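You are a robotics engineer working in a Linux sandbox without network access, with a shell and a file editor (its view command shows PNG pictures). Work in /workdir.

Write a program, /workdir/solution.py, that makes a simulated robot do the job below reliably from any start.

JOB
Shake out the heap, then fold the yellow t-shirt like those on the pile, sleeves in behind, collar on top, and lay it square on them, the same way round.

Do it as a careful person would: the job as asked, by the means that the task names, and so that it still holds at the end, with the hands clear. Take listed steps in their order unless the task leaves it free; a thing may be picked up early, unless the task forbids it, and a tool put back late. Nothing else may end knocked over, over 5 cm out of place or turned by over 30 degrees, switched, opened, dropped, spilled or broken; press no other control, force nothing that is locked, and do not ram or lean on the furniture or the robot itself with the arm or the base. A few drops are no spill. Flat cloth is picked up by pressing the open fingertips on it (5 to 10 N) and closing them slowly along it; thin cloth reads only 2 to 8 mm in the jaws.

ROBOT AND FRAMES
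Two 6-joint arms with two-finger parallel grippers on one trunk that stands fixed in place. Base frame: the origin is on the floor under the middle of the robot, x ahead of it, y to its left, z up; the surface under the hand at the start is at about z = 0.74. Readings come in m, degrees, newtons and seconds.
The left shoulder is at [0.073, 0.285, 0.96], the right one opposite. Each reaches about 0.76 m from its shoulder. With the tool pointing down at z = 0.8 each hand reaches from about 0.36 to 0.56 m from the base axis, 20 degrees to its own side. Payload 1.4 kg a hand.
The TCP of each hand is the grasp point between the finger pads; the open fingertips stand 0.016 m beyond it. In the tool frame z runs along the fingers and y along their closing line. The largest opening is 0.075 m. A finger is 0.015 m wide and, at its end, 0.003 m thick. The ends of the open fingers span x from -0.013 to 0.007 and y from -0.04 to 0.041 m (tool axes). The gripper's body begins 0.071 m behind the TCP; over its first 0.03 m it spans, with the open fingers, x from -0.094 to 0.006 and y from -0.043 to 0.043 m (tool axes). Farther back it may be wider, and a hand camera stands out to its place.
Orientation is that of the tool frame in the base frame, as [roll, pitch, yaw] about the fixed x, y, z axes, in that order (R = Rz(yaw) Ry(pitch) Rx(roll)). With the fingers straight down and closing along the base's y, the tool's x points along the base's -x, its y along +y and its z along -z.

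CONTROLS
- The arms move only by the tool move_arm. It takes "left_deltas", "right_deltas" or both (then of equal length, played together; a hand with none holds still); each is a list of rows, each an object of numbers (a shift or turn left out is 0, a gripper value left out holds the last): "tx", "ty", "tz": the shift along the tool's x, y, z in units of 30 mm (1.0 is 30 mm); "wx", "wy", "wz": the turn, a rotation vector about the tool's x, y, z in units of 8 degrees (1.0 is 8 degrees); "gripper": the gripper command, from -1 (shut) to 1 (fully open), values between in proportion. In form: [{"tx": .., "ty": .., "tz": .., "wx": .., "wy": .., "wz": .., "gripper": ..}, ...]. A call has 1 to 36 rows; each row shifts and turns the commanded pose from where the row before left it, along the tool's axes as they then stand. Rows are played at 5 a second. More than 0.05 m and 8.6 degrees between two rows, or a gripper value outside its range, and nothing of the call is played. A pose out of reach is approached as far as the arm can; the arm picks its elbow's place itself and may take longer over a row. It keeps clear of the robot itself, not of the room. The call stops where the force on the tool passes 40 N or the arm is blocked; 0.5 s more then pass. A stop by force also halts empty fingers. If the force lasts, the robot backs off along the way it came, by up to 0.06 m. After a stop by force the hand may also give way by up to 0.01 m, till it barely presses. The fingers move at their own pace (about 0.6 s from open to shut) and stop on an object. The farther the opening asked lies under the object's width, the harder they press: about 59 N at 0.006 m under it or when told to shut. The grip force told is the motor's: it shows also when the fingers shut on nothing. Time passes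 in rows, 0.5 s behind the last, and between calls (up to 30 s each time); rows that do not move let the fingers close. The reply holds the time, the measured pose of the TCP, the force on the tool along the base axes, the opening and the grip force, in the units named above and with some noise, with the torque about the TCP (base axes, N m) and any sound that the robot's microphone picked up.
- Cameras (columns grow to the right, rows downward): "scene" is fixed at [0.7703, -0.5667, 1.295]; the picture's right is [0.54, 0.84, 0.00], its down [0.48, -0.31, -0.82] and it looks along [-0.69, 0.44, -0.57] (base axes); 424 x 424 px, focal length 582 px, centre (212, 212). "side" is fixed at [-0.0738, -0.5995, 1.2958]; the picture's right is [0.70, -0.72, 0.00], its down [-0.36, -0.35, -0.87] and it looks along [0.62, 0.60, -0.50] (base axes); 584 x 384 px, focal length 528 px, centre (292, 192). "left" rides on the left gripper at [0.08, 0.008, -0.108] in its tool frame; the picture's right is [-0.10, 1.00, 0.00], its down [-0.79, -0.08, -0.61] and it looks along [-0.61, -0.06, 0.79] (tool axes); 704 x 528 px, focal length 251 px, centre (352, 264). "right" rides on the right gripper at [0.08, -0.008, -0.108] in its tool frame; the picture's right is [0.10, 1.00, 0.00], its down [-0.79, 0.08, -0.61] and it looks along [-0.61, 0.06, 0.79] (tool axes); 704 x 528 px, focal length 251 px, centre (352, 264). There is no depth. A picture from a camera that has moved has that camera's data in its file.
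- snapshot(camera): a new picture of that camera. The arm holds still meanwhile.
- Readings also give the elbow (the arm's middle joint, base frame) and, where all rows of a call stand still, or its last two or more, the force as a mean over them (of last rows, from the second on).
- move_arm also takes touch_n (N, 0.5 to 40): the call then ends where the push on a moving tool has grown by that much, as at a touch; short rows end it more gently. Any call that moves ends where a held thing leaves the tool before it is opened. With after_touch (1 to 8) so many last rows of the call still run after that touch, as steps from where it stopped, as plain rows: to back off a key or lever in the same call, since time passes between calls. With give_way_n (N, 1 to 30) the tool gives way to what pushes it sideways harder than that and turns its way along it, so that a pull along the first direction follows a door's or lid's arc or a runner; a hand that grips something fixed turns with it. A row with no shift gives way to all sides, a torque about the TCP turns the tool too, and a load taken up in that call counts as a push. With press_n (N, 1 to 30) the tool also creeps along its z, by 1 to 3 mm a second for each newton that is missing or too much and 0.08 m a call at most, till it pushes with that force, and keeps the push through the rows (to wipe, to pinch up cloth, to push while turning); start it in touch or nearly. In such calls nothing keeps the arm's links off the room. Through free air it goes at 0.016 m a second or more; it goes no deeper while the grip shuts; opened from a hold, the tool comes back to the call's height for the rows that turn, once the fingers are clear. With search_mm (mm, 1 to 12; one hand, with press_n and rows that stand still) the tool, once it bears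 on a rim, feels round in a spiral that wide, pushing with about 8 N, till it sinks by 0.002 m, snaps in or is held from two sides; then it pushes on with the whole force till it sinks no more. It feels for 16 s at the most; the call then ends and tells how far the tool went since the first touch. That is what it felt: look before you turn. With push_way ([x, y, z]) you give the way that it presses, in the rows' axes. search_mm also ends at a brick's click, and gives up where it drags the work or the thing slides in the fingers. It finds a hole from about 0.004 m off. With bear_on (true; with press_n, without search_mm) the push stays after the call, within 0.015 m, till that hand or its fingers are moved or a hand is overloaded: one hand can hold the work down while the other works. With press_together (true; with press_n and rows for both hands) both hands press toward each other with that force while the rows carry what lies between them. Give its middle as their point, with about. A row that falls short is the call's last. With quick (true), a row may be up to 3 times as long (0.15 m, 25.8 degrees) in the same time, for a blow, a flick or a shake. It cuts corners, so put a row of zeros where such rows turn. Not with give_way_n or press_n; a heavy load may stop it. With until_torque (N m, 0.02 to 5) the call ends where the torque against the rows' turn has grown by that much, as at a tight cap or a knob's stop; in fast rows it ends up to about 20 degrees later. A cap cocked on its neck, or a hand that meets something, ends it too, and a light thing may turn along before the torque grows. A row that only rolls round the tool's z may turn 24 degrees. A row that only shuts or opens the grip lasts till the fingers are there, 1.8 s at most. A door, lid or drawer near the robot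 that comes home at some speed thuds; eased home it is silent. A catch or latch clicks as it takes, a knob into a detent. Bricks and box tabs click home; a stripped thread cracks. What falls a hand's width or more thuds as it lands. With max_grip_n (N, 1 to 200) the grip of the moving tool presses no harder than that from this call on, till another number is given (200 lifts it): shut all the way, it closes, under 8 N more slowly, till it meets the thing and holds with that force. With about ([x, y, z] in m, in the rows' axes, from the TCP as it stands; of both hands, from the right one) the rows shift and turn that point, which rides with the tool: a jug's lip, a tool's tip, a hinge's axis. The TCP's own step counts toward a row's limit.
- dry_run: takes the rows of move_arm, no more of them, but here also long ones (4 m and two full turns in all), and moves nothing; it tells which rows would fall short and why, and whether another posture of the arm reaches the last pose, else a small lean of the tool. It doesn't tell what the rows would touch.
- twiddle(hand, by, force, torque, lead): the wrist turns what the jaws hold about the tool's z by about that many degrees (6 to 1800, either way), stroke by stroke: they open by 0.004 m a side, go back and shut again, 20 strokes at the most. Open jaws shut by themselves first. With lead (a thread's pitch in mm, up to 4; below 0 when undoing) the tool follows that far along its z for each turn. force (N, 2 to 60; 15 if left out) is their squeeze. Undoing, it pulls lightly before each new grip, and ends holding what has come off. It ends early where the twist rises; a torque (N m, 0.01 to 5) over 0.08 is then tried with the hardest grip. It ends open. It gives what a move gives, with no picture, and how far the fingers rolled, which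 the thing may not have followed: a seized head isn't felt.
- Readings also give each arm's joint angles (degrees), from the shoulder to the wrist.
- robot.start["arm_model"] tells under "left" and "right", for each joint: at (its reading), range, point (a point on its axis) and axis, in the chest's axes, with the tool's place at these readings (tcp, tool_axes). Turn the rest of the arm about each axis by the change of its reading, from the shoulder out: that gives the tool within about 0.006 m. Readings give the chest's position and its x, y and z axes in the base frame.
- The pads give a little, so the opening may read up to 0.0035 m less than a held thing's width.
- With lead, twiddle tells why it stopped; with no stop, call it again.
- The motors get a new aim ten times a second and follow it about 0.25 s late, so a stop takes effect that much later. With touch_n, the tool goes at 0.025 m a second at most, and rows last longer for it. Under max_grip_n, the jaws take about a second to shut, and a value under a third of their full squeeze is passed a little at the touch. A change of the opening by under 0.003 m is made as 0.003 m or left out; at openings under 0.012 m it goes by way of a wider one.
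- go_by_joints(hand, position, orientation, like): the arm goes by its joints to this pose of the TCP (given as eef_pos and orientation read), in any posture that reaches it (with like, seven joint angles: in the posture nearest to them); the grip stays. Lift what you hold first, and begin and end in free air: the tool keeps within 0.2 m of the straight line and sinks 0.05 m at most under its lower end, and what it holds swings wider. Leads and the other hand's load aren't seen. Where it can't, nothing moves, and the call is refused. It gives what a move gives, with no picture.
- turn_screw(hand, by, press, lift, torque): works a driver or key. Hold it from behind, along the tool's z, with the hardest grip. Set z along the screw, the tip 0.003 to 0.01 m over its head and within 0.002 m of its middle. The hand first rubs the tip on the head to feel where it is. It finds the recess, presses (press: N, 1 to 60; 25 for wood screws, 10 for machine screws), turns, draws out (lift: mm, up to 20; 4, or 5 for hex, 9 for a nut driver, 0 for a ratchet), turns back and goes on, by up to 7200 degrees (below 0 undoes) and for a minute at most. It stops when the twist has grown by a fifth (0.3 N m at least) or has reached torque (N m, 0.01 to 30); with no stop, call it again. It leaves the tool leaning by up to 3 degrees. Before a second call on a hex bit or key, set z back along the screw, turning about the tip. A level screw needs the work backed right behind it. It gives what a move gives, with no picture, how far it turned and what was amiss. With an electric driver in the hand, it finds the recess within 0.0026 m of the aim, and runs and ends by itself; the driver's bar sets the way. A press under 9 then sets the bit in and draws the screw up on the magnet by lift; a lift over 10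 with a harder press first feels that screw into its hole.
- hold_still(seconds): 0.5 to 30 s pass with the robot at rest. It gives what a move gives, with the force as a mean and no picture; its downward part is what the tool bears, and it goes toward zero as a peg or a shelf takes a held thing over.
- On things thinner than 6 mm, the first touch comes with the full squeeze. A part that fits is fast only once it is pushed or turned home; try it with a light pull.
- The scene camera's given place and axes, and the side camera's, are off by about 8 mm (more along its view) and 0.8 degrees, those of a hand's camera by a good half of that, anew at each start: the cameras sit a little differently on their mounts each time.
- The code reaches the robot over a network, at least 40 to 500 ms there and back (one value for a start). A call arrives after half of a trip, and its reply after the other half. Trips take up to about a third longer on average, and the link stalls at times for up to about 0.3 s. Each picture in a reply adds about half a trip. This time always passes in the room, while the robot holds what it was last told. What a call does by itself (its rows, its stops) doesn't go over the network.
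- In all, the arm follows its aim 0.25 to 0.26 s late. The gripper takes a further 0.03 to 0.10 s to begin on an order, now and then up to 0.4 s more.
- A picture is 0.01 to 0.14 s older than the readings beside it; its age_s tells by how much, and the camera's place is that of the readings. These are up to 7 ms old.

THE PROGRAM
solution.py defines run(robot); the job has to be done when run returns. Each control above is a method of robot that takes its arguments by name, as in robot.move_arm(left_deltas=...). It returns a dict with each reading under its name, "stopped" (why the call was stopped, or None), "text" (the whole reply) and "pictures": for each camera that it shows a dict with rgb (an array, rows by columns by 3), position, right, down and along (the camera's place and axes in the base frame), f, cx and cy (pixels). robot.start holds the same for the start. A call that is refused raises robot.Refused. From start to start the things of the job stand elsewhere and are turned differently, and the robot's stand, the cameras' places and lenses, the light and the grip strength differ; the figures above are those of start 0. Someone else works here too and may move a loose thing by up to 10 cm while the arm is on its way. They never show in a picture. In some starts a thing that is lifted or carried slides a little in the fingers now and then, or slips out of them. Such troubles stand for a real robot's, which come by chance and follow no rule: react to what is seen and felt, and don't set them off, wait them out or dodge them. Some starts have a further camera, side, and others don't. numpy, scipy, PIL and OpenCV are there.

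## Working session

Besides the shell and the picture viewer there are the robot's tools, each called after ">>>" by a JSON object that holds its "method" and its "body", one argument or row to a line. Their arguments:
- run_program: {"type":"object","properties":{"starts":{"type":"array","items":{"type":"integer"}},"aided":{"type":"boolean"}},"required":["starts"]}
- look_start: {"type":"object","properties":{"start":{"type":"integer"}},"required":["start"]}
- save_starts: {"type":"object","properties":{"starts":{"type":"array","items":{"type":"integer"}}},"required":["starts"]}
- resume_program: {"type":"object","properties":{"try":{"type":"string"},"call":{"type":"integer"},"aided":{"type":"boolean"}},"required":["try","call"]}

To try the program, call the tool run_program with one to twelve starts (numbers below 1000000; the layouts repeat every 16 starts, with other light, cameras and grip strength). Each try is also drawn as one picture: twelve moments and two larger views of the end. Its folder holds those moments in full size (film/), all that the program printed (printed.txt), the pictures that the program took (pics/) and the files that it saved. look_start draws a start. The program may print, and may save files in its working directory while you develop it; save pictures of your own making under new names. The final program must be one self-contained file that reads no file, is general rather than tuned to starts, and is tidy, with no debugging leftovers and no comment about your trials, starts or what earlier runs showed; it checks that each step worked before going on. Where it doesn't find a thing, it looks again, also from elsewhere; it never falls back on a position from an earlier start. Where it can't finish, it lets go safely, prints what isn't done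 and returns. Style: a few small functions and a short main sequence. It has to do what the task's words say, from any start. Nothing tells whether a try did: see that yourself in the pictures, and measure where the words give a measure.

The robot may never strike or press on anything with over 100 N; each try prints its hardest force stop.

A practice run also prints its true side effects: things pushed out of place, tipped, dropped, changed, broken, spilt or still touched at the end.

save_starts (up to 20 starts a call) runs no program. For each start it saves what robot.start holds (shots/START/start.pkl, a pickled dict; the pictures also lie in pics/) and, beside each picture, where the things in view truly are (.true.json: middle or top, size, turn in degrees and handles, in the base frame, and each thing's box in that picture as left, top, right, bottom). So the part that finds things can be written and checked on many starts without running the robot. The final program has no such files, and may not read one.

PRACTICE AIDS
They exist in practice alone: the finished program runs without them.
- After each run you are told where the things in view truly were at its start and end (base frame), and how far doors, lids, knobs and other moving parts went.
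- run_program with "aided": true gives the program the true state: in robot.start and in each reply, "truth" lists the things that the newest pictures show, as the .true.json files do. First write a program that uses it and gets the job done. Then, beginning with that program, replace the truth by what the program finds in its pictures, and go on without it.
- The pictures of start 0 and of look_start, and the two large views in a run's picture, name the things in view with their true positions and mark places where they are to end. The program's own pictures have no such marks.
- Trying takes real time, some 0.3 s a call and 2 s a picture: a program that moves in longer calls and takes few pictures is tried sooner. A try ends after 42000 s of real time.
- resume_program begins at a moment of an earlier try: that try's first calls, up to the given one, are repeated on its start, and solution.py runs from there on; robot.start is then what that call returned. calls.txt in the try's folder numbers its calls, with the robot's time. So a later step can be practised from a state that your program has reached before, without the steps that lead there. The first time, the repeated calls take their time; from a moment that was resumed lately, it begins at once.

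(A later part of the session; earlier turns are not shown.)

```bash
cd /workdir && cat mk.sh && wc -l src/* dev/*.py && cat src/a_head.py src/b_arm.py
```

```text
#!/bin/sh
cd /workdir; cat src/[a-g]_*.py dev/dbg.py dev/$1.py > solution.py
   15 src/a_head.py
  186 src/b_arm.py
   80 src/c_calib.py
  143 src/d_see.py
  134 src/e_scene.py
  130 src/f_handle.py
  110 src/g_job.py
   73 dev/ba.py
   33 dev/base.py
   19 dev/calls.py
   28 dev/dbg.py
   53 dev/dry.py
    5 dev/edit.py
   83 dev/exp2.py
   35 dev/exp3.py
   19 dev/exp4.py
   37 dev/exp5.py
   44 dev/exp_cal.py
   46 dev/fitbody.py
   34 dev/fitbody2.py
   27 dev/fitm.py
   12 dev/hires.py
   15 dev/mont.py
   20 dev/ortho0.py
   19 dev/show.py
   28 dev/tcal.py
   30 dev/viewsearch.py
 1458 total
"""Shake out a crumpled t-shirt, fold it and lay it on the pile of folded ones."""
import itertools
from collections import namedtuple

import cv2
import numpy as np
from scipy.ndimage import distance_transform_edt, map_coordinates
from scipy.optimize import least_squares
from scipy.spatial import cKDTree
from scipy.spatial.transform import Rotation

cv2.setNumThreads(1)

HANDS = ("left", "right")
TABLE = 0.74


# ---------------------------------------------------------------- the arms
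# A pose is [x, y, z, tilt, side, roll]: the point between the fingertips, the outward tilt
# of the hand in the plane of its arm, and the angles of the last two joints.

SHOULDER = {"left": np.array([0.06, 0.3, 0.96]), "right": np.array([0.06, -0.3, 0.96])}
DOWN = np.diag([-1.0, 1.0, -1.0])
UPPER_ARM, FOREARM, FOREARM_BEND = 0.264, 0.2522, 13.76
TCP_TO_TIP, WRIST_TO_TIP = np.array([-0.003, 0.0, 0.016]), np.array([0.041, 0.0, 0.182])
JOINT_LOW = np.array([-140, -80, 28, -84, -80, -113])
JOINT_HIGH = np.array([140, 112, 165, 84, 80, 113])


def turn(axis, degrees):
    c, s = np.cos(np.radians(degrees)), np.sin(np.radians(degrees))
    return np.array({"x": [[1, 0, 0], [0, c, -s], [0, s, c]],
                     "y": [[c, 0, s], [0, 1, 0], [-s, 0, c]],
                     "z": [[c, -s, 0], [s, c, 0], [0, 0, 1]]}[axis])


def heading(v):
    return np.degrees(np.arctan2(v[1], v[0]))


def links(q):
    """Upper arm, forearm and hand as vectors in the arm's plane, and the tool's axes."""
    wrist = turn("y", q[1] + q[2] + q[3] - 180)
    axes = wrist @ turn("x", q[4]) @ turn("z", q[5]) @ DOWN
    return (turn("y", q[1])[:, 2] * UPPER_ARM, turn("y", q[1] + q[2] - FOREARM_BEND)[:, 2] * FOREARM,
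            axes @ WRIST_TO_TIP - 0.074 * wrist[:, 2], axes)


def tool_at(hand, q):
    upper, fore, rest, axes = links(q)
    plane = turn("z", q[0])
    return SHOULDER[hand] + plane @ (upper + fore + rest + [0.02, 0, 0]), plane @ axes


def sag(q):
    """How far the joints give under the arm's weight, in degrees."""
    upper, fore, rest = (v[0] for v in links(q)[:3])
    return np.array([0, 1.05 * upper + 0.67 * fore + 0.3 * rest, 0.67 * fore + 0.3 * rest, 1.6 * rest, 0, 0])


def joints_for(hand, pose):
    """Joint angles for a pose; an arm that is too short for it comes out overstretched."""
    tilt, side, roll = pose[3:]
    rest = links([0, 0, 0, 180 - tilt, side, roll])[2]
    x, y, z = pose[:3] - SHOULDER[hand]
    out = np.sqrt(max(x * x + y * y - rest[1] ** 2, 1e-6))
    r, z = out - 0.02 - rest[0], z - rest[2]
    straight = (r * r + z * z - UPPER_ARM ** 2 - FOREARM ** 2) / (2 * UPPER_ARM * FOREARM)
    elbow = np.arccos(np.clip(straight, -1, 1)) - max(straight - 1, 0)
    q1 = heading([z, r]) - heading([UPPER_ARM + FOREARM * np.cos(elbow), FOREARM * np.sin(elbow)])
    q2 = np.degrees(elbow) + FOREARM_BEND
    return np.array([heading([x, y]) - heading([out, rest[1]]), q1, q2, 180 - tilt - q1 - q2, side, roll])


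def pose_of(hand, position, axes):
    plane = turn("z", -heading(position - axes @ WRIST_TO_TIP - SHOULDER[hand])) @ axes
    tilt, side = heading([-plane[2, 2], plane[0, 2]]), np.degrees(np.arcsin(plane[1, 2]))
    roll = heading(((turn("y", -tilt) @ turn("x", side)).T @ plane @ DOWN)[:, 0])
    return np.array([*position, tilt, side, roll])


def in_reach(hand, pose):
    q = joints_for(hand, pose)
    return bool(np.all((q > JOINT_LOW) & (q < JOINT_HIGH)))


def within_reach(hand, pose):
    """The pose, with the hand tilted outward just as far as the arm needs."""
    tilted = (pose + np.array([0, 0, 0, more, 0, 0]) for more in range(50))
    return next((one for one in tilted if in_reach(hand, one)), np.array(pose, float))


View = namedtuple("View", "rgb place axes f centre")


class Interrupted(Exception):
    """A move was stopped, or a step did not have its effect."""


class Rig:
    """The robot, moved and read in true coordinates."""

    def __init__(self, robot):
        self.robot, self.reading = robot, robot.start
        self.errors = {hand: np.zeros(12) for hand in HANDS}   # joint zeros, camera shift, camera turn
        self.opening = {hand: 0.075 for hand in HANDS}
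        self.command, self.pose, self.mount = {}, {}, {}
        for hand in HANDS:
            self.take_over(hand)
            self.mount[hand] = None

    def read_tool(self, hand):
        axes = Rotation.from_euler("xyz", self.reading[hand + "_orientation"], degrees=True).as_matrix()
        return self.reading[hand + "_eef_pos"] + axes @ TCP_TO_TIP, axes

    def read_joints(self, hand):
        return joints_for(hand, pose_of(hand, *self.read_tool(hand)))

    def true_tool(self, hand):
        q = self.read_joints(hand)
        return tool_at(hand, q + sag(q) + self.errors[hand][:6])

    def width(self, hand):
        return self.reading[hand + "_gripper_width"]

    def take_over(self, hand):
        """Go on from where the hand has got to."""
        self.command[hand] = self.read_tool(hand)
        self.pose[hand] = pose_of(hand, *self.true_tool(hand))

    def command_for(self, hand, pose):
        q = joints_for(hand, within_reach(hand, pose))
        return tool_at(hand, q - sag(q) - self.errors[hand][:6])

    def rows_to(self, step, quick):
        """Rows for one step, for both hands, as many as its speed and the robot's limits ask for."""
        goal = {hand: within_reach(hand, step[hand]) if hand in step else self.pose[hand] for hand in HANDS}
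        opening = {hand: step.get(hand + "_opening", self.opening[hand]) for hand in HANDS}
        farthest = max(np.linalg.norm(goal[hand][:3] - self.pose[hand][:3]) for hand in HANDS)
        least = max(step.get("rows", 1), int(np.ceil(farthest / (0.2 * step.get("speed", 0.7 if quick else 0.24)))))
        for count in range(least, least + 40):
            rows, ends, fits = {hand: [] for hand in HANDS}, dict(self.command), True
            for hand, part in itertools.product(HANDS, np.arange(1, count + 1) / count):
                here, axes = ends[hand]
                if hand in step:
                    ends[hand] = self.command_for(hand, self.pose[hand] + part * (goal[hand] - self.pose[hand]))
                shift = (axes.T @ (ends[hand][0] - ends[hand][1] @ TCP_TO_TIP - here) + TCP_TO_TIP) / 0.03
                spin = Rotation.from_matrix(axes.T @ ends[hand][1]).as_rotvec(degrees=True) / 8
                grip = (self.opening[hand] + part * (opening[hand] - self.opening[hand])) / 0.0375 - 1
                if "rows" not in step:
                    grip = opening[hand] / 0.0375 - 1
                fits &= max(np.linalg.norm(shift) / 1.65, np.linalg.norm(spin) / 1.06) < (3 if quick else 1)
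                rows[hand].append(dict(zip(("tx", "ty", "tz", "wx", "wy", "wz", "gripper"),
                                           map(float, [*shift, *spin, np.clip(grip, -1, 1)]))))
            if fits:
                self.command, self.pose, self.opening = ends, goal, opening
                return rows
        raise Interrupted("no smooth way to that pose")

    def move(self, *steps, quick=False):
        """Play steps such as dict(left=pose, right_opening=0.04, speed=0.1) one after the other."""
        parts = [self.rows_to(step, quick) for step in steps]
        rows = {hand: sum((part[hand] for part in parts), []) for hand in HANDS}
        for first in range(0, len(rows["left"]), 36):
            self.reading = self.robot.move_arm(**{hand + "_deltas": rows[hand][first:first + 36] for hand in HANDS},
                                               **({"quick": True} if quick else {}))
            short = [line for line in self.reading["text"].splitlines() if "out of reach" in line]
            if self.reading["stopped"] or short:
                for hand in HANDS:
                    self.take_over(hand)
                raise Interrupted(self.reading["stopped"] or short[0])
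        if max(np.linalg.norm(self.read_tool(hand)[0] - self.command[hand][0]) for hand in HANDS) > 0.045:
            for hand in HANDS:
                self.take_over(hand)
            raise Interrupted("a hand did not get to its place")

    def wait(self, seconds):
        self.reading = self.robot.hold_still(seconds=seconds)

    def snapshot(self, hand):
        """A picture with the joint angles and the camera's nominal place on the hand."""
        picture = self.robot.snapshot(camera=hand)["pictures"][hand]
        position, axes = self.read_tool(hand)
        if self.mount[hand] is None:
            camera = np.stack([picture[key] for key in ("right", "down", "along")], 1)
            self.mount[hand] = axes.T @ (picture["position"] - position), Rotation.from_matrix(axes.T @ camera).as_matrix()
        return hand, self.read_joints(hand), picture

    def camera(self, hand, q, errors):
        position, axes = tool_at(hand, q + sag(q) + errors[:6])
        place, camera = self.mount[hand]
        return (position + axes @ (place + errors[6:9]),
                axes @ Rotation.from_rotvec(errors[9:], degrees=True).as_matrix() @ camera)

    def view(self, shot):
        hand, q, picture = shot
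        return View(picture["rgb"], *self.camera(hand, q, self.errors[hand]), picture["f"],
                    np.array([picture["cx"], picture["cy"]]) - 0.5)

    def see(self, hand):
        return self.view(self.snapshot(hand))
```

```bash
cd /workdir && cat src/c_calib.py src/d_see.py
```

```text
# ---------------------------------------------------------------- self-calibration

ERROR_SPREAD = np.array([1.5, 0.4, 0.4, 2, 2, 2.5] + [0.004] * 3 + [0.3] * 3)
GRIPPER_OUTLINE = np.array([[-0.33, -0.24], [-0.9, 0.3], [-0.62, 0.8], [-0.5, 1.1], [0.5, 1.1], [0.62, 0.8],
                            [0.9, 0.3], [0.33, -0.24], [0.13, -0.2], [0.13, 0.25], [-0.13, 0.25], [-0.13, -0.2]])


def gripper_mask(view):
    """The part of a hand camera's picture that its own open gripper may cover."""
    mask = np.zeros(view.rgb.shape[:2], np.uint8)
    return cv2.fillPoly(mask, [np.int32(GRIPPER_OUTLINE * view.f + view.centre)], 1) > 0


def landmarks(view):
    grey = cv2.cvtColor(view.rgb, cv2.COLOR_RGB2GRAY)
    sift = cv2.SIFT_create(1200, contrastThreshold=0.02, enable_precise_upscale=True)
    points, looks = sift.detectAndCompute(grey, np.uint8(~gripper_mask(view)))
    if len(points) < 2:
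        return np.zeros((2, 2)), np.zeros((2, 128), np.float32)
    return (np.array([p.pt for p in points]) - view.centre) / view.f, np.sqrt(looks / looks.sum(1, keepdims=True))


def shared_rays(a, b, most=60):
    """Rays to the landmarks that two pictures share."""
    distance = np.sqrt(np.maximum(2 - 2 * a[1] @ b[1].T, 0))
    best, nearest = distance.argmin(1), np.partition(distance, 1, axis=1)
    sure = (nearest[:, 0] < 0.75 * nearest[:, 1]) & (distance.argmin(0)[best] == np.arange(len(best)))
    pairs = np.hstack([a[0][sure], b[0][best[sure]]])
    if len(pairs) < 15:
        return pairs[:0]
    fitting = cv2.findEssentialMat(pairs[:, :2].copy(), pairs[:, 2:].copy(), np.eye(3), cv2.RANSAC, 0.999, 0.004)[1]
    if fitting is None or fitting.sum() < 12:
        return pairs[:0]
    return np.random.default_rng(0).permutation(pairs[fitting.ravel() > 0])[:most]


def fit_errors(rig, shots):
    """Find the joint zeros and camera mounts under which the rays of all pictures meet."""
    marks = [landmarks(rig.view(shot)) for shot in shots]
    found = [(i, j, shared_rays(marks[i], marks[j])) for i, j in itertools.combinations(range(len(shots)), 2)]
    first, second = (np.concatenate([np.full(len(f[2]), f[k]) for f in found]) for k in (0, 1))
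    pairs = np.vstack([f[2] for f in found])
    rays = [np.c_[pairs[:, k:k + 2], np.ones(len(pairs))] for k in (0, 2)]

    def misses(x, scale):
        errors = dict(zip(HANDS, x.reshape(2, 12) * ERROR_SPREAD))
        places, axes = map(np.array, zip(*(rig.camera(hand, q, errors[hand]) for hand, q, _ in shots)))
        a, b = np.einsum("nij,nj->ni", axes[first], rays[0]), np.einsum("nij,nj->ni", axes[second], rays[1])
        base = places[second] - places[first]
        across_a, across_b = np.cross(base, a), np.cross(base, b)
        miss = (across_a * b).sum(1) / np.sqrt((across_a ** 2 + across_b ** 2).sum(1)) / scale
        return np.r_[0.3 * miss / np.sqrt(1 + miss ** 2 / 4), x]

    x = np.zeros(24)
    for scale in (0.03, 0.008, 0.002):
        x = least_squares(misses, x, args=(scale,), max_nfev=8).x
    rig.errors = dict(zip(HANDS, x.reshape(2, 12) * ERROR_SPREAD))
    return int(np.sum(np.abs(misses(x, 0.002)[:-24]) < 0.4))


SURVEY = [([0.31, 0.30, 1.19, 55, 0, -30], [0.31, -0.30, 1.19, 55, 0, 0]),
          ([0.44, 0.02, 0.955, 15, 0, 50], [0.42, -0.42, 0.955, 10, 0, 55]),
          ([0.27, -0.05, 0.915, 20, -15, 70], [0.27, -0.50, 0.915, 20, -15, 60]),
          ([0.43, 0.11, 1.14, 40, -25, 20], [0.43, -0.275, 1.14, 40, -25, 20]),
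          ([0.28, 0.225, 0.905, 10, 20, -30], [0.29, -0.165, 0.925, 10, 20, -30]),
          ([0.475, 0.25, 0.905, 25, 15, -55], [0.475, -0.145, 0.945, 30, 15, -55]),
          ([0.27, 0.06, 1.135, 27, 11, -110], [0.30, -0.425, 1.115, 22, 26, -110])]


def calibrate(rig):
    shots = [rig.snapshot(hand) for hand in HANDS]
    for poses in SURVEY:
        rig.move(dict(zip(HANDS, poses)))
        shots += [rig.snapshot(hand) for hand in HANDS]
    agreeing = fit_errors(rig, shots)
    for hand in HANDS:
        rig.pose[hand] = pose_of(hand, *rig.true_tool(hand))
    return agreeing


# ---------------------------------------------------------------- seeing
# Places on the table are complex numbers x + iy. Pictures are redrawn as maps of the table top,
# whose rows run along x and whose columns run along y.

CELL, MAP_CORNER, MAP_SHAPE = 0.002, -0.8j, (400, 620)
MAP = MAP_CORNER + CELL * (np.arange(MAP_SHAPE[0])[:, None] + 1j * np.arange(MAP_SHAPE[1]))


def towards(degrees):
    return np.exp(1j * np.radians(degrees))


def read_map(values, places):
    cells = (np.asarray(places) - MAP_CORNER) / CELL
    return map_coordinates(values, [cells.real, cells.imag], np.float32, order=1, mode="nearest")


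def disc(diameter):
    return cv2.getStructuringElement(cv2.MORPH_ELLIPSE, (2 * round(diameter / CELL / 2) + 1,) * 2)


def largest_patch(mask):
    count, labels, stats, _ = cv2.connectedComponentsWithStats(np.uint8(mask), connectivity=4)
    return labels == 1 + stats[1:, cv2.CC_STAT_AREA].argmax() if count > 1 else np.zeros(mask.shape, bool)


def yellow(rgb):
    hue, saturation, value = cv2.split(cv2.cvtColor(cv2.GaussianBlur(rgb, (3, 3), 0), cv2.COLOR_RGB2HSV))
    return (hue >= 11) & (hue <= 29) & (saturation > 135) & (value > 25)


def pink(rgb):
    red, green, blue = cv2.split(np.log(cv2.GaussianBlur(np.float32(rgb), (3, 3), 0) + 8))
    return (red - green > 0.2) & (red + blue - 2 * green > 0.3) & (red > 4)


def table_map(view, height=TABLE + 0.003):
    """The picture as seen from above at this height, and where the table is really in sight."""
    seen = np.float32((np.dstack([MAP.real, MAP.imag, np.full(MAP_SHAPE, height)]) - view.place) @ view.axes)
    pixels = np.float32(view.f * seen[..., :2] / np.maximum(seen[..., 2:], 1e-3) + view.centre)
    free = np.uint8(~gripper_mask(view) | (view.rgb.max(2) > 110) | yellow(view.rgb) | pink(view.rgb))
    free = cv2.erode(free, np.ones((5, 5)))
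    return cv2.remap(view.rgb, pixels, None, cv2.INTER_LINEAR), cv2.remap(free, pixels, None, cv2.INTER_NEAREST) > 0


def mosaic(maps):
    """One map out of several, each filling the gaps of those before it."""
    whole = np.zeros(MAP_SHAPE + (3,), np.uint8)
    for rgb, seen in maps[::-1]:
        whole[seen] = rgb[seen]
    return whole


def bare_table(rgb, seen):
    """The plain, pale ground round the shirt, with the shirt's own place."""
    light = np.log(cv2.GaussianBlur(np.float32(rgb), (0, 0), 1.2) + 8)
    even = cv2.morphologyEx(light, cv2.MORPH_GRADIENT, np.ones((5, 5))).max(2) < 0.12
    plain = cv2.morphologyEx(np.uint8(seen & even & (np.ptp(light, axis=2) < 0.4) & (rgb.max(2) > 90)),
                             cv2.MORPH_OPEN, disc(0.05))
    return largest_patch(plain | cv2.dilate(np.uint8(largest_patch(yellow(rgb) & seen)), disc(0.05)))


def trace(corners, step=0.004):
    """Evenly spaced points along a line that runs anticlockwise, over their outward normals."""
    length = np.r_[0, np.cumsum(abs(np.diff(corners)))]
    along = np.arange(step / 2, length[-1], step)
    ahead = np.interp(along + step, length, corners) - np.interp(along - step, length, corners)
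    return np.array([np.interp(along, length, corners), -1j * ahead / np.maximum(abs(ahead), 1e-9)])


def outline(mask):
    contours = cv2.findContours(np.uint8(mask), cv2.RETR_EXTERNAL, cv2.CHAIN_APPROX_NONE)[0]
    columns, rows = max(contours, key=len)[:, 0].T
    corners = np.convolve(np.pad(MAP[rows, columns], (2, 3), "wrap"), np.ones(5) / 5, "valid")
    points, normals = trace(corners, 0.003)
    return np.array([points + normals * CELL / 2, normals])


class Fit(namedtuple("Fit", "origin way share")):
    """Where a pattern lies and points, and what share of it was found there."""

    def at(self, points):
        return self.origin + self.way * points


def match(edge, pattern):
    """Lay a pattern, or a part of one, on an outline so that as much of it as possible coincides."""
    def spread(points, normals):
        return np.c_[points.real, points.imag, 0.012 * normals.real, 0.012 * normals.imag]

    def guess(way):
        i, j = np.nonzero((edge[1, ::2, None] * np.conj(way * pattern[1, ::2])).real > 0.92)
        votes = edge[0, ::2][i] - way * pattern[0, ::2][j]
        low = edge[0].mean() - 0.6 - 0.6j
        tally = np.histogram2d((votes - low).real, (votes - low).imag, 200, [[0, 1.2]] * 2)[0]
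        tally = cv2.GaussianBlur(tally, (0, 0), 1.0)
        return Fit(low + 0.006 * (complex(*np.unravel_index(tally.argmax(), tally.shape)) + 0.5 + 0.5j), way, tally.max())

    def refine(fit):
        for scale in np.geomspace(0.015, 0.005, 8):
            points = fit.at(pattern[0])
            distance, nearest = tree.query(spread(points, fit.way * pattern[1]))
            goals, normals = edge[:, nearest]
            weight, middle = 1 / (1 + (distance / scale) ** 2), points.mean()
            terms = (np.array([1 + 0 * points, 1j + 0 * points, 1j * (points - middle), goals - points]) * normals.conj()).real
            x, y, spin = np.linalg.lstsq((terms[:3] * weight).T, terms[3] * weight, rcond=0.003)[0]
            fit = Fit(middle + (fit.origin - middle) * np.exp(1j * spin) + x + 1j * y, fit.way * np.exp(1j * spin),
                      np.mean(1 / (1 + (distance / 0.01) ** 4)))
        return fit

    tree = cKDTree(spread(*edge))
    guesses = sorted(map(guess, towards(np.arange(0, 360, 6))), key=lambda fit: -fit.share)
    return max(map(refine, guesses[:10]), key=lambda fit: fit.share)


# ---------------------------------------------------------------- the shirt's pattern
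# From between the collar's tips; real parts point away from the hem, imaginary parts to the left.

NECK, SHOULDER_END, SLEEVE_END = -0.017 + 0.066j, -0.046 + 0.137j, -0.109 + 0.246j
CUFF_END, ARMPIT, HEM_END = -0.194 + 0.198j, -0.18 + 0.163j, -0.42 + 0.155j
COLLAR = [NECK.conjugate(), -0.052j, -0.009 - 0.03j, -0.011, -0.009 + 0.03j, 0.052j, NECK]
SLEEVE = [SHOULDER_END, SLEEVE_END, CUFF_END, ARMPIT]


def mirrored(corners):
    return list(np.conj(corners[::-1]))


def both_sides(side):
    return trace(mirrored(side) + COLLAR + side + [np.conj(side[-1])])


HALF_LENGTH, FOLDED_WIDTH = 0.22, 0.18
YOKE = trace([SHOULDER_END.conjugate()] + COLLAR + [SHOULDER_END])
FLANK = [-0.21 + 0.16j, -0.38 + 0.155j]
FLAT = np.hstack([YOKE, trace(FLANK), trace(mirrored(FLANK))])
HALVED = np.hstack([YOKE, trace([-HALF_LENGTH + 0.15j, -HALF_LENGTH - 0.15j], 0.012)])
LEFT_TOP = trace(COLLAR + SLEEVE)
RIGHT_TOP = trace(mirrored(SLEEVE) + COLLAR)
HEM = trace([HEM_END + 0.12 + 0.004j, HEM_END, HEM_END.conjugate(), HEM_END.conjugate() + 0.12 - 0.004j])
FOLDED = both_sides([-0.022 + 0.087j, -0.208 + 0.085j, -0.215 + 0.05j])
```

```bash
cd /workdir && cat src/e_scene.py src/f_handle.py
```

```text
# ---------------------------------------------------------------- the table and what is on it

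PILE_TOP = TABLE + 0.042
OVER_PILE = {"left": [0.27, 0.06, 1.135, 27, 11, -110], "right": [0.30, -0.425, 1.115, 22, 26, -110]}
OVER_SHIRT = {"left": [0.38, -0.04, 1.115, 28, -30, 105]}


def distance_to(mask):
    """Distance to a region of the map; below zero within it."""
    return CELL * (distance_transform_edt(~mask) - distance_transform_edt(mask))


class Scene:
    """What the hand cameras have shown of the table."""

    def __init__(self):
        self.bare = np.zeros(MAP_SHAPE, bool)

    def look(self, rig, shift=(0, 0)):
        aside = np.r_[shift, 0, 0, 0, 0]
        rig.move({**{hand: OVER_PILE[hand] + aside for hand in HANDS}, "left_opening": 0.075, "right_opening": 0.075})
        over_pile, right = rig.see("left"), rig.see("right")
        rig.move({"left": OVER_SHIRT["left"] + aside})
        self.update([right, rig.see("left"), over_pile])

    def update(self, views):
        self.views, maps = views, [table_map(view) for view in views]
        self.rgb = mosaic(maps)
        self.shirt = largest_patch(yellow(self.rgb))
        top = largest_patch(pink(mosaic([table_map(view, PILE_TOP - 0.007) for view in views[::-1]])))
        if top.sum() * CELL ** 2 > 0.025:
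            self.pile = match(outline(top), FOLDED)
        self.bare |= np.any([bare_table(*one) for one in maps], 0)
        beside = (MAP - self.pile.at(-0.107)) / self.pile.way
        to_pile = distance_to((abs(beside.real) < 0.115) & (abs(beside.imag) < 0.095))
        in_the_way = cv2.morphologyEx(np.uint8(~self.bare), cv2.MORPH_OPEN, disc(0.02)) > 0
        to_things = distance_to(in_the_way & (to_pile > 0.05) & (MAP.real > 0.3) & (MAP.imag < 0.25))
        to_edge = distance_to(in_the_way & (to_pile > 0.05) & (MAP.real <= 0.3))
        self.crowding = np.max([0 * to_pile, 0.015 - to_things, 0.4 * (0.01 - to_edge), 0.4 * (0.015 - to_pile)], 0)
        self.obstacles = [(to_pile, PILE_TOP), (to_things, 1.0)]


def best_place(scene, shape, depth, span, needed, aim):
    """Where to end a laying stroke: the shape is to lie free, and the left hand to reach what it needs next."""
    middles = (np.arange(0.19, 0.355, 0.01)[:, None] + 1j * np.arange(-0.5, 0, 0.01)).reshape(-1, 1, 1)
    turns = np.arange(-30, 31, 5)[:, None]

    def at(points):
        return middles + towards(aim + turns) * np.atleast_1d(points)

    rim = trace(np.r_[shape, shape[0]], 0.06)[0]
    covered = np.r_[rim, (rim[::2] + rim.mean()) / 2, rim.mean()]
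    left, right = (complex(*SHOULDER[hand][:2]) for hand in HANDS)
    excess = [abs(at(needed) - left) - 0.605, abs(at(depth + 0.5j * span) - left) - 0.715,
              2 * (0.2 - at([0.5j * span, -0.5j * span]).real), 0.17 - abs(at(-0.5j * span) - right)]
    cost = sum((np.maximum(part, 0) ** 2).sum(2) for part in [read_map(scene.crowding, at(covered)), *excess])
    cost += (0.0005 * turns.T) ** 2 + (0.05 * abs(middles[:, 0] - 0.25 + 0.2j)) ** 2
    i, j = np.unravel_index(cost.argmin(), cost.shape)
    return Fit(middles[i, 0, 0], towards(aim + turns[j, 0]), cost.min())


# ---------------------------------------------------------------- postures
# Each arm is covered with balls (x, y, z, radius): six from the upper arm to the wrist, then those of the hand.

HAND_BALLS = np.array([[-0.012, 0, -0.025, 0.034], [-0.002, 0.03, -0.07, 0.019], [-0.002, -0.03, -0.07, 0.019],
                       [-0.077, 0.024, -0.082, 0.026], [-0.077, -0.024, -0.082, 0.026], [-0.055, 0, -0.17, 0.042],
                       [0.09, 0, -0.138, 0.019], [0.027, 0, -0.143, 0.021]])
RADII = np.r_[[0.062] * 5, 0.042, HAND_BALLS[:, 3]]


def balls(hand, q):
    upper, fore, rest, axes = links(q)
    centres = np.vstack([np.outer([0.5, 1, 1, 1, 1], upper) + np.outer([0, 0, 0.33, 0.66, 1], fore),
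                         upper + fore + turn("y", q[1] + q[2] + q[3] - 180) @ [0.075, 0, -0.078],
                         upper + fore + rest + HAND_BALLS[:, :3] @ axes.T])
    return SHOULDER[hand] + (centres + [0.02, 0, 0]) @ turn("z", q[0]).T


def from_trunk(x, y, z):
    """Distance from the beam that carries the arms, and from their two posts."""
    ahead, above = x - 0.159, abs(z - 0.83) - 0.027
    beam = np.linalg.norm(np.maximum([ahead, abs(y) - 0.44, above], 0), axis=0) + np.minimum(np.maximum(ahead, above), 0) * (abs(y) < 0.44)
    return np.minimum(beam, np.linalg.norm([x - 0.054, abs(y) - 0.3, np.maximum(z - 0.977, 0)], axis=0) - 0.06)


def strain(scene, joints):
    """By how much the arms go beyond their ranges, into each other and into the things around, in metres."""
    left, right = (balls(hand, joints[hand]) for hand in HANDS)
    between = np.linalg.norm(left[:, None] - right, axis=2) - RADII[:, None] - RADII
    trunk = from_trunk(*np.vstack([left[6:], right[6:]]).T) - np.tile(RADII[6:], 2)
    x, y, z = np.vstack([left[7:], right[7:]]).T
    things = [np.maximum(read_map(distance, x + 1j * y), z - top) for distance, top in scene.obstacles]
    room = np.min(things + [z - TABLE - 0.01], 0) - np.tile(RADII[7:], 2)
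    beyond = [0.002 * (np.maximum(JOINT_LOW - q, q - JOINT_HIGH) + 1.5) for q in joints.values()]
    return np.maximum(0, np.concatenate([-0.01 - between.ravel(), 0.015 - trunk, 0.002 - room, *beyond]))


def pointing(closing, lean=0):
    """Axes of a hand that closes along one way and leans from the vertical by a vector in degrees."""
    leaning = Rotation.from_rotvec([np.imag(lean), -np.real(lean), 0], degrees=True).as_matrix()
    return leaning @ turn("z", np.angle(closing, deg=True) - 90) @ DOWN


def postures(rig, scene, places, height, wanted, before=None):
    """Poses with the fingertips at these places and as near the wanted axes as the arms and the room allow.

    They follow on from the poses before; without those, they are for a pinch, with both fingertips level.
    """
    tips = {hand: np.array([place.real, place.imag, height]) for hand, place in places.items()}
    first = np.array([(before[hand] if before else within_reach(hand, pose_of(hand, tips[hand], wanted[hand])))[3:]
                      for hand in tips])

    def poses(change):
        return {hand: np.r_[tips[hand], angles] for hand, angles in zip(tips, first + change.reshape(-1, 3))}

    def misses(change):
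        joints = {hand: joints_for(hand, pose) for hand, pose in {**rig.pose, **poses(change)}.items()}
        axes = np.array([tool_at(hand, joints[hand])[1] for hand in tips])
        return np.r_[300 * strain(scene, joints), 30 * (not before) * axes[:, 2, 1],
                     (axes - [wanted[hand] for hand in tips]).ravel(), 0.008 * change]

    tried = []
    for tilt in (0, 25, -20):
        tried.append(least_squares(misses, np.tile([tilt, 0.0, 0.0], len(tips)), x_scale=15.0, max_nfev=30, xtol=1e-3, ftol=1e-3))
        found = min(tried, key=lambda one: one.cost)
        if np.abs(found.fun[:-12 * len(tips)]).max() < 1.5:
            break
    else:
        LOG(rig, 'strained', bool(before), np.round(list(places.values()), 3), round(height, 3), np.abs(found.fun).argmax(), np.abs(found.fun).max().round(1), found.x)
        if not before and np.abs(found.fun[:-12 * len(tips)]).max() > 3.5:
            raise Interrupted("out of reach")
    return poses(found.x)


# ---------------------------------------------------------------- handling cloth

PINCH_OPENING = 0.03


def raised(poses, by):
    return {hand: pose + np.array([0, 0, by, 0, 0, 0]) for hand, pose in poses.items()}


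def openings(hands, width):
    return {hand + "_opening": width for hand in hands}


def flat(position):
    return complex(*position[:2])


def unit(way):
    return way / abs(way)


def pinch(rig, scene, places, closing=None, turning=1, height=TABLE):
    """Press the open fingertips on the cloth and close them along it. Returns the ways in which they closed."""
    wanted = {}
    for hand, place in places.items():
        natural = 1j * unit(place - flat(SHOULDER[hand]))
        way = natural if closing is None else unit(closing)
        wanted[hand] = pointing(way * np.sign((way * np.sqrt(turning + 0j) / natural).real))
    poses = raised(postures(rig, scene, places, height - 0.012, wanted), 0.012)
    axes = {hand: tool_at(hand, joints_for(hand, pose))[1] for hand, pose in poses.items()}
    rig.move({**postures(rig, scene, places, height + 0.12, axes, poses), **openings(places, PINCH_OPENING)},
             raised(poses, 0.04), raised(poses, 0.012), {**raised(poses, -0.009), "rows": 2})
    given = {hand: rig.true_tool(hand)[0][2] - rig.pose[hand][2] for hand in places}
    LOG(rig, 'pressed', {h: (round(g * 1e3, 1), rig.reading[h + '_wrist_force'][2], poses[h].round(2).tolist()) for h, g in given.items()})
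    if min(given.values()) < 0.006:
        rig.move({hand: rig.pose[hand] - [0, 0, max(0.011 - given[hand], 0), 0, 0, 0] for hand in places})
    ways = {hand: unit(flat(axes[hand][:, 1])) for hand in places}
    pressed, middle = dict(rig.pose), np.mean(list(places.values()))

    def closed_to(width):
        step = {**openings(places, width), "rows": 2}
        for hand, place in places.items():
            inward = ways[hand] * ((middle - place) / ways[hand]).real / max(abs(middle - place), 0.01)
            shift = inward * (PINCH_OPENING - width) / 2
            step[hand] = pressed[hand] + [shift.real, shift.imag, 0.1 * width, 0, 0, 0]
        return step

    rig.move(closed_to(0.021), closed_to(0.013), {**closed_to(0), "rows": 1}, {"rows": 2})
    LOG(rig, 'shut', [(h, rig.width(h)) for h in places])
    check_hold(rig, places)
    return ways


def check_hold(rig, hands):
    if min(rig.width(hand) for hand in hands) < 0.0008:
        raise Interrupted("the cloth is not in the fingers")


def let_go(rig, scene, hands):
    """Open the fingers and lift them out of the cloth."""
    here = {hand: rig.pose[hand] for hand in hands}
    places, height = {hand: flat(here[hand]) for hand in hands}, max(pose[2] for pose in here.values())
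    axes = {hand: tool_at(hand, joints_for(hand, here[hand]))[1] for hand in hands}
    clear = postures(rig, scene, places, height + 0.035, axes, here)
    rig.move({**raised(here, 0.002), **openings(hands, PINCH_OPENING), "rows": 1}, {"rows": 2}, {**clear, "speed": 0.1},
             postures(rig, scene, places, height + 0.14, axes, clear))


def shake(rig, hands):
    top = {hand: rig.pose[hand] for hand in hands}
    rig.move(*[raised(top, -0.11), {}, top, {}] * 2, quick=True)
    check_hold(rig, hands)


class Hold:
    """Both hands holding the cloth. Its way points across the line between them, with the left hand on the left."""

    def __init__(self, rig, scene, ways):
        self.rig, self.scene, self.poses = rig, scene, rig.pose
        left, right = (flat(rig.pose[hand]) for hand in HANDS)
        self.middle, self.way, self.span = (left + right) / 2, unit(left - right) / 1j, abs(left - right)
        self.twist = {hand: ways[hand] / self.way for hand in HANDS}

    def step(self, middle, way, height, lean=0, speed=0.24):
        self.middle, self.way, self.height = middle, way, height
        places = {"left": middle + 0.5j * way * self.span, "right": middle - 0.5j * way * self.span}
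        wanted = {hand: pointing(way * self.twist[hand], way * lean) for hand in HANDS}
        self.poses = postures(self.rig, self.scene, places, height, wanted, self.poses)
        return {**self.poses, "speed": speed}

    def steps(self, middle, way, height, lean=0, speed=0.24):
        """Steps along a straight line that keep the span while the hands turn."""
        start, first, low = self.middle, self.way, self.height
        angle = np.angle(way / first, deg=True)
        count = int(max(abs(angle) / 25, np.hypot(abs(middle - start), height - low) / 0.15)) + 1
        return [self.step(start + part * (middle - start), first * towards(part * angle), low + part * (height - low),
                          lean, speed) for part in np.arange(1, count + 1) / count]

    def move(self, *steps):
        self.rig.move(*steps)
        check_hold(self.rig, HANDS)

    def lift(self, middle, way, height):
        self.move(self.step(self.middle, self.way, self.rig.pose["left"][2] + 0.09), *self.steps(middle, way, height))

    def stretch(self, most):
        """Part the hands until the cloth between them is taut."""
        while self.span < most:
            self.span += 0.025
            self.move(self.step(self.middle, self.way, self.height))
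            pull = flat(np.subtract(self.rig.reading["right_wrist_force"], self.rig.reading["left_wrist_force"])) / 2
            reached = abs(flat(self.rig.true_tool("left")[0] - self.rig.true_tool("right")[0]))
            LOG(self.rig, 'stretch', round(self.span, 3), round(reached, 3), round((pull / self.way).imag, 1))
            if (pull / self.way).imag > 3:
                self.span = reached - 0.003
                self.move(self.step(self.middle, self.way, self.height))
                return

    def lay(self, place, depth, drag=0.02):
        """Draw the hanging cloth down onto the table, so that it trails behind the hands, and let go."""
        self.move(*self.steps(place.at(depth + drag), place.way, TABLE + depth + 0.03))
        self.move(*self.steps(place.at(max(drag, 0)), place.way, TABLE + 0.03 - min(drag, 0), 20, 0.2),
                  self.step(place.origin, place.way, TABLE + 0.012, 20, 0.1))
        let_go(self.rig, self.scene, HANDS)


def take(rig, scene, left, right, closing=None, turning=1):
    return Hold(rig, scene, pinch(rig, scene, {"left": left, "right": right}, closing, turning))
```

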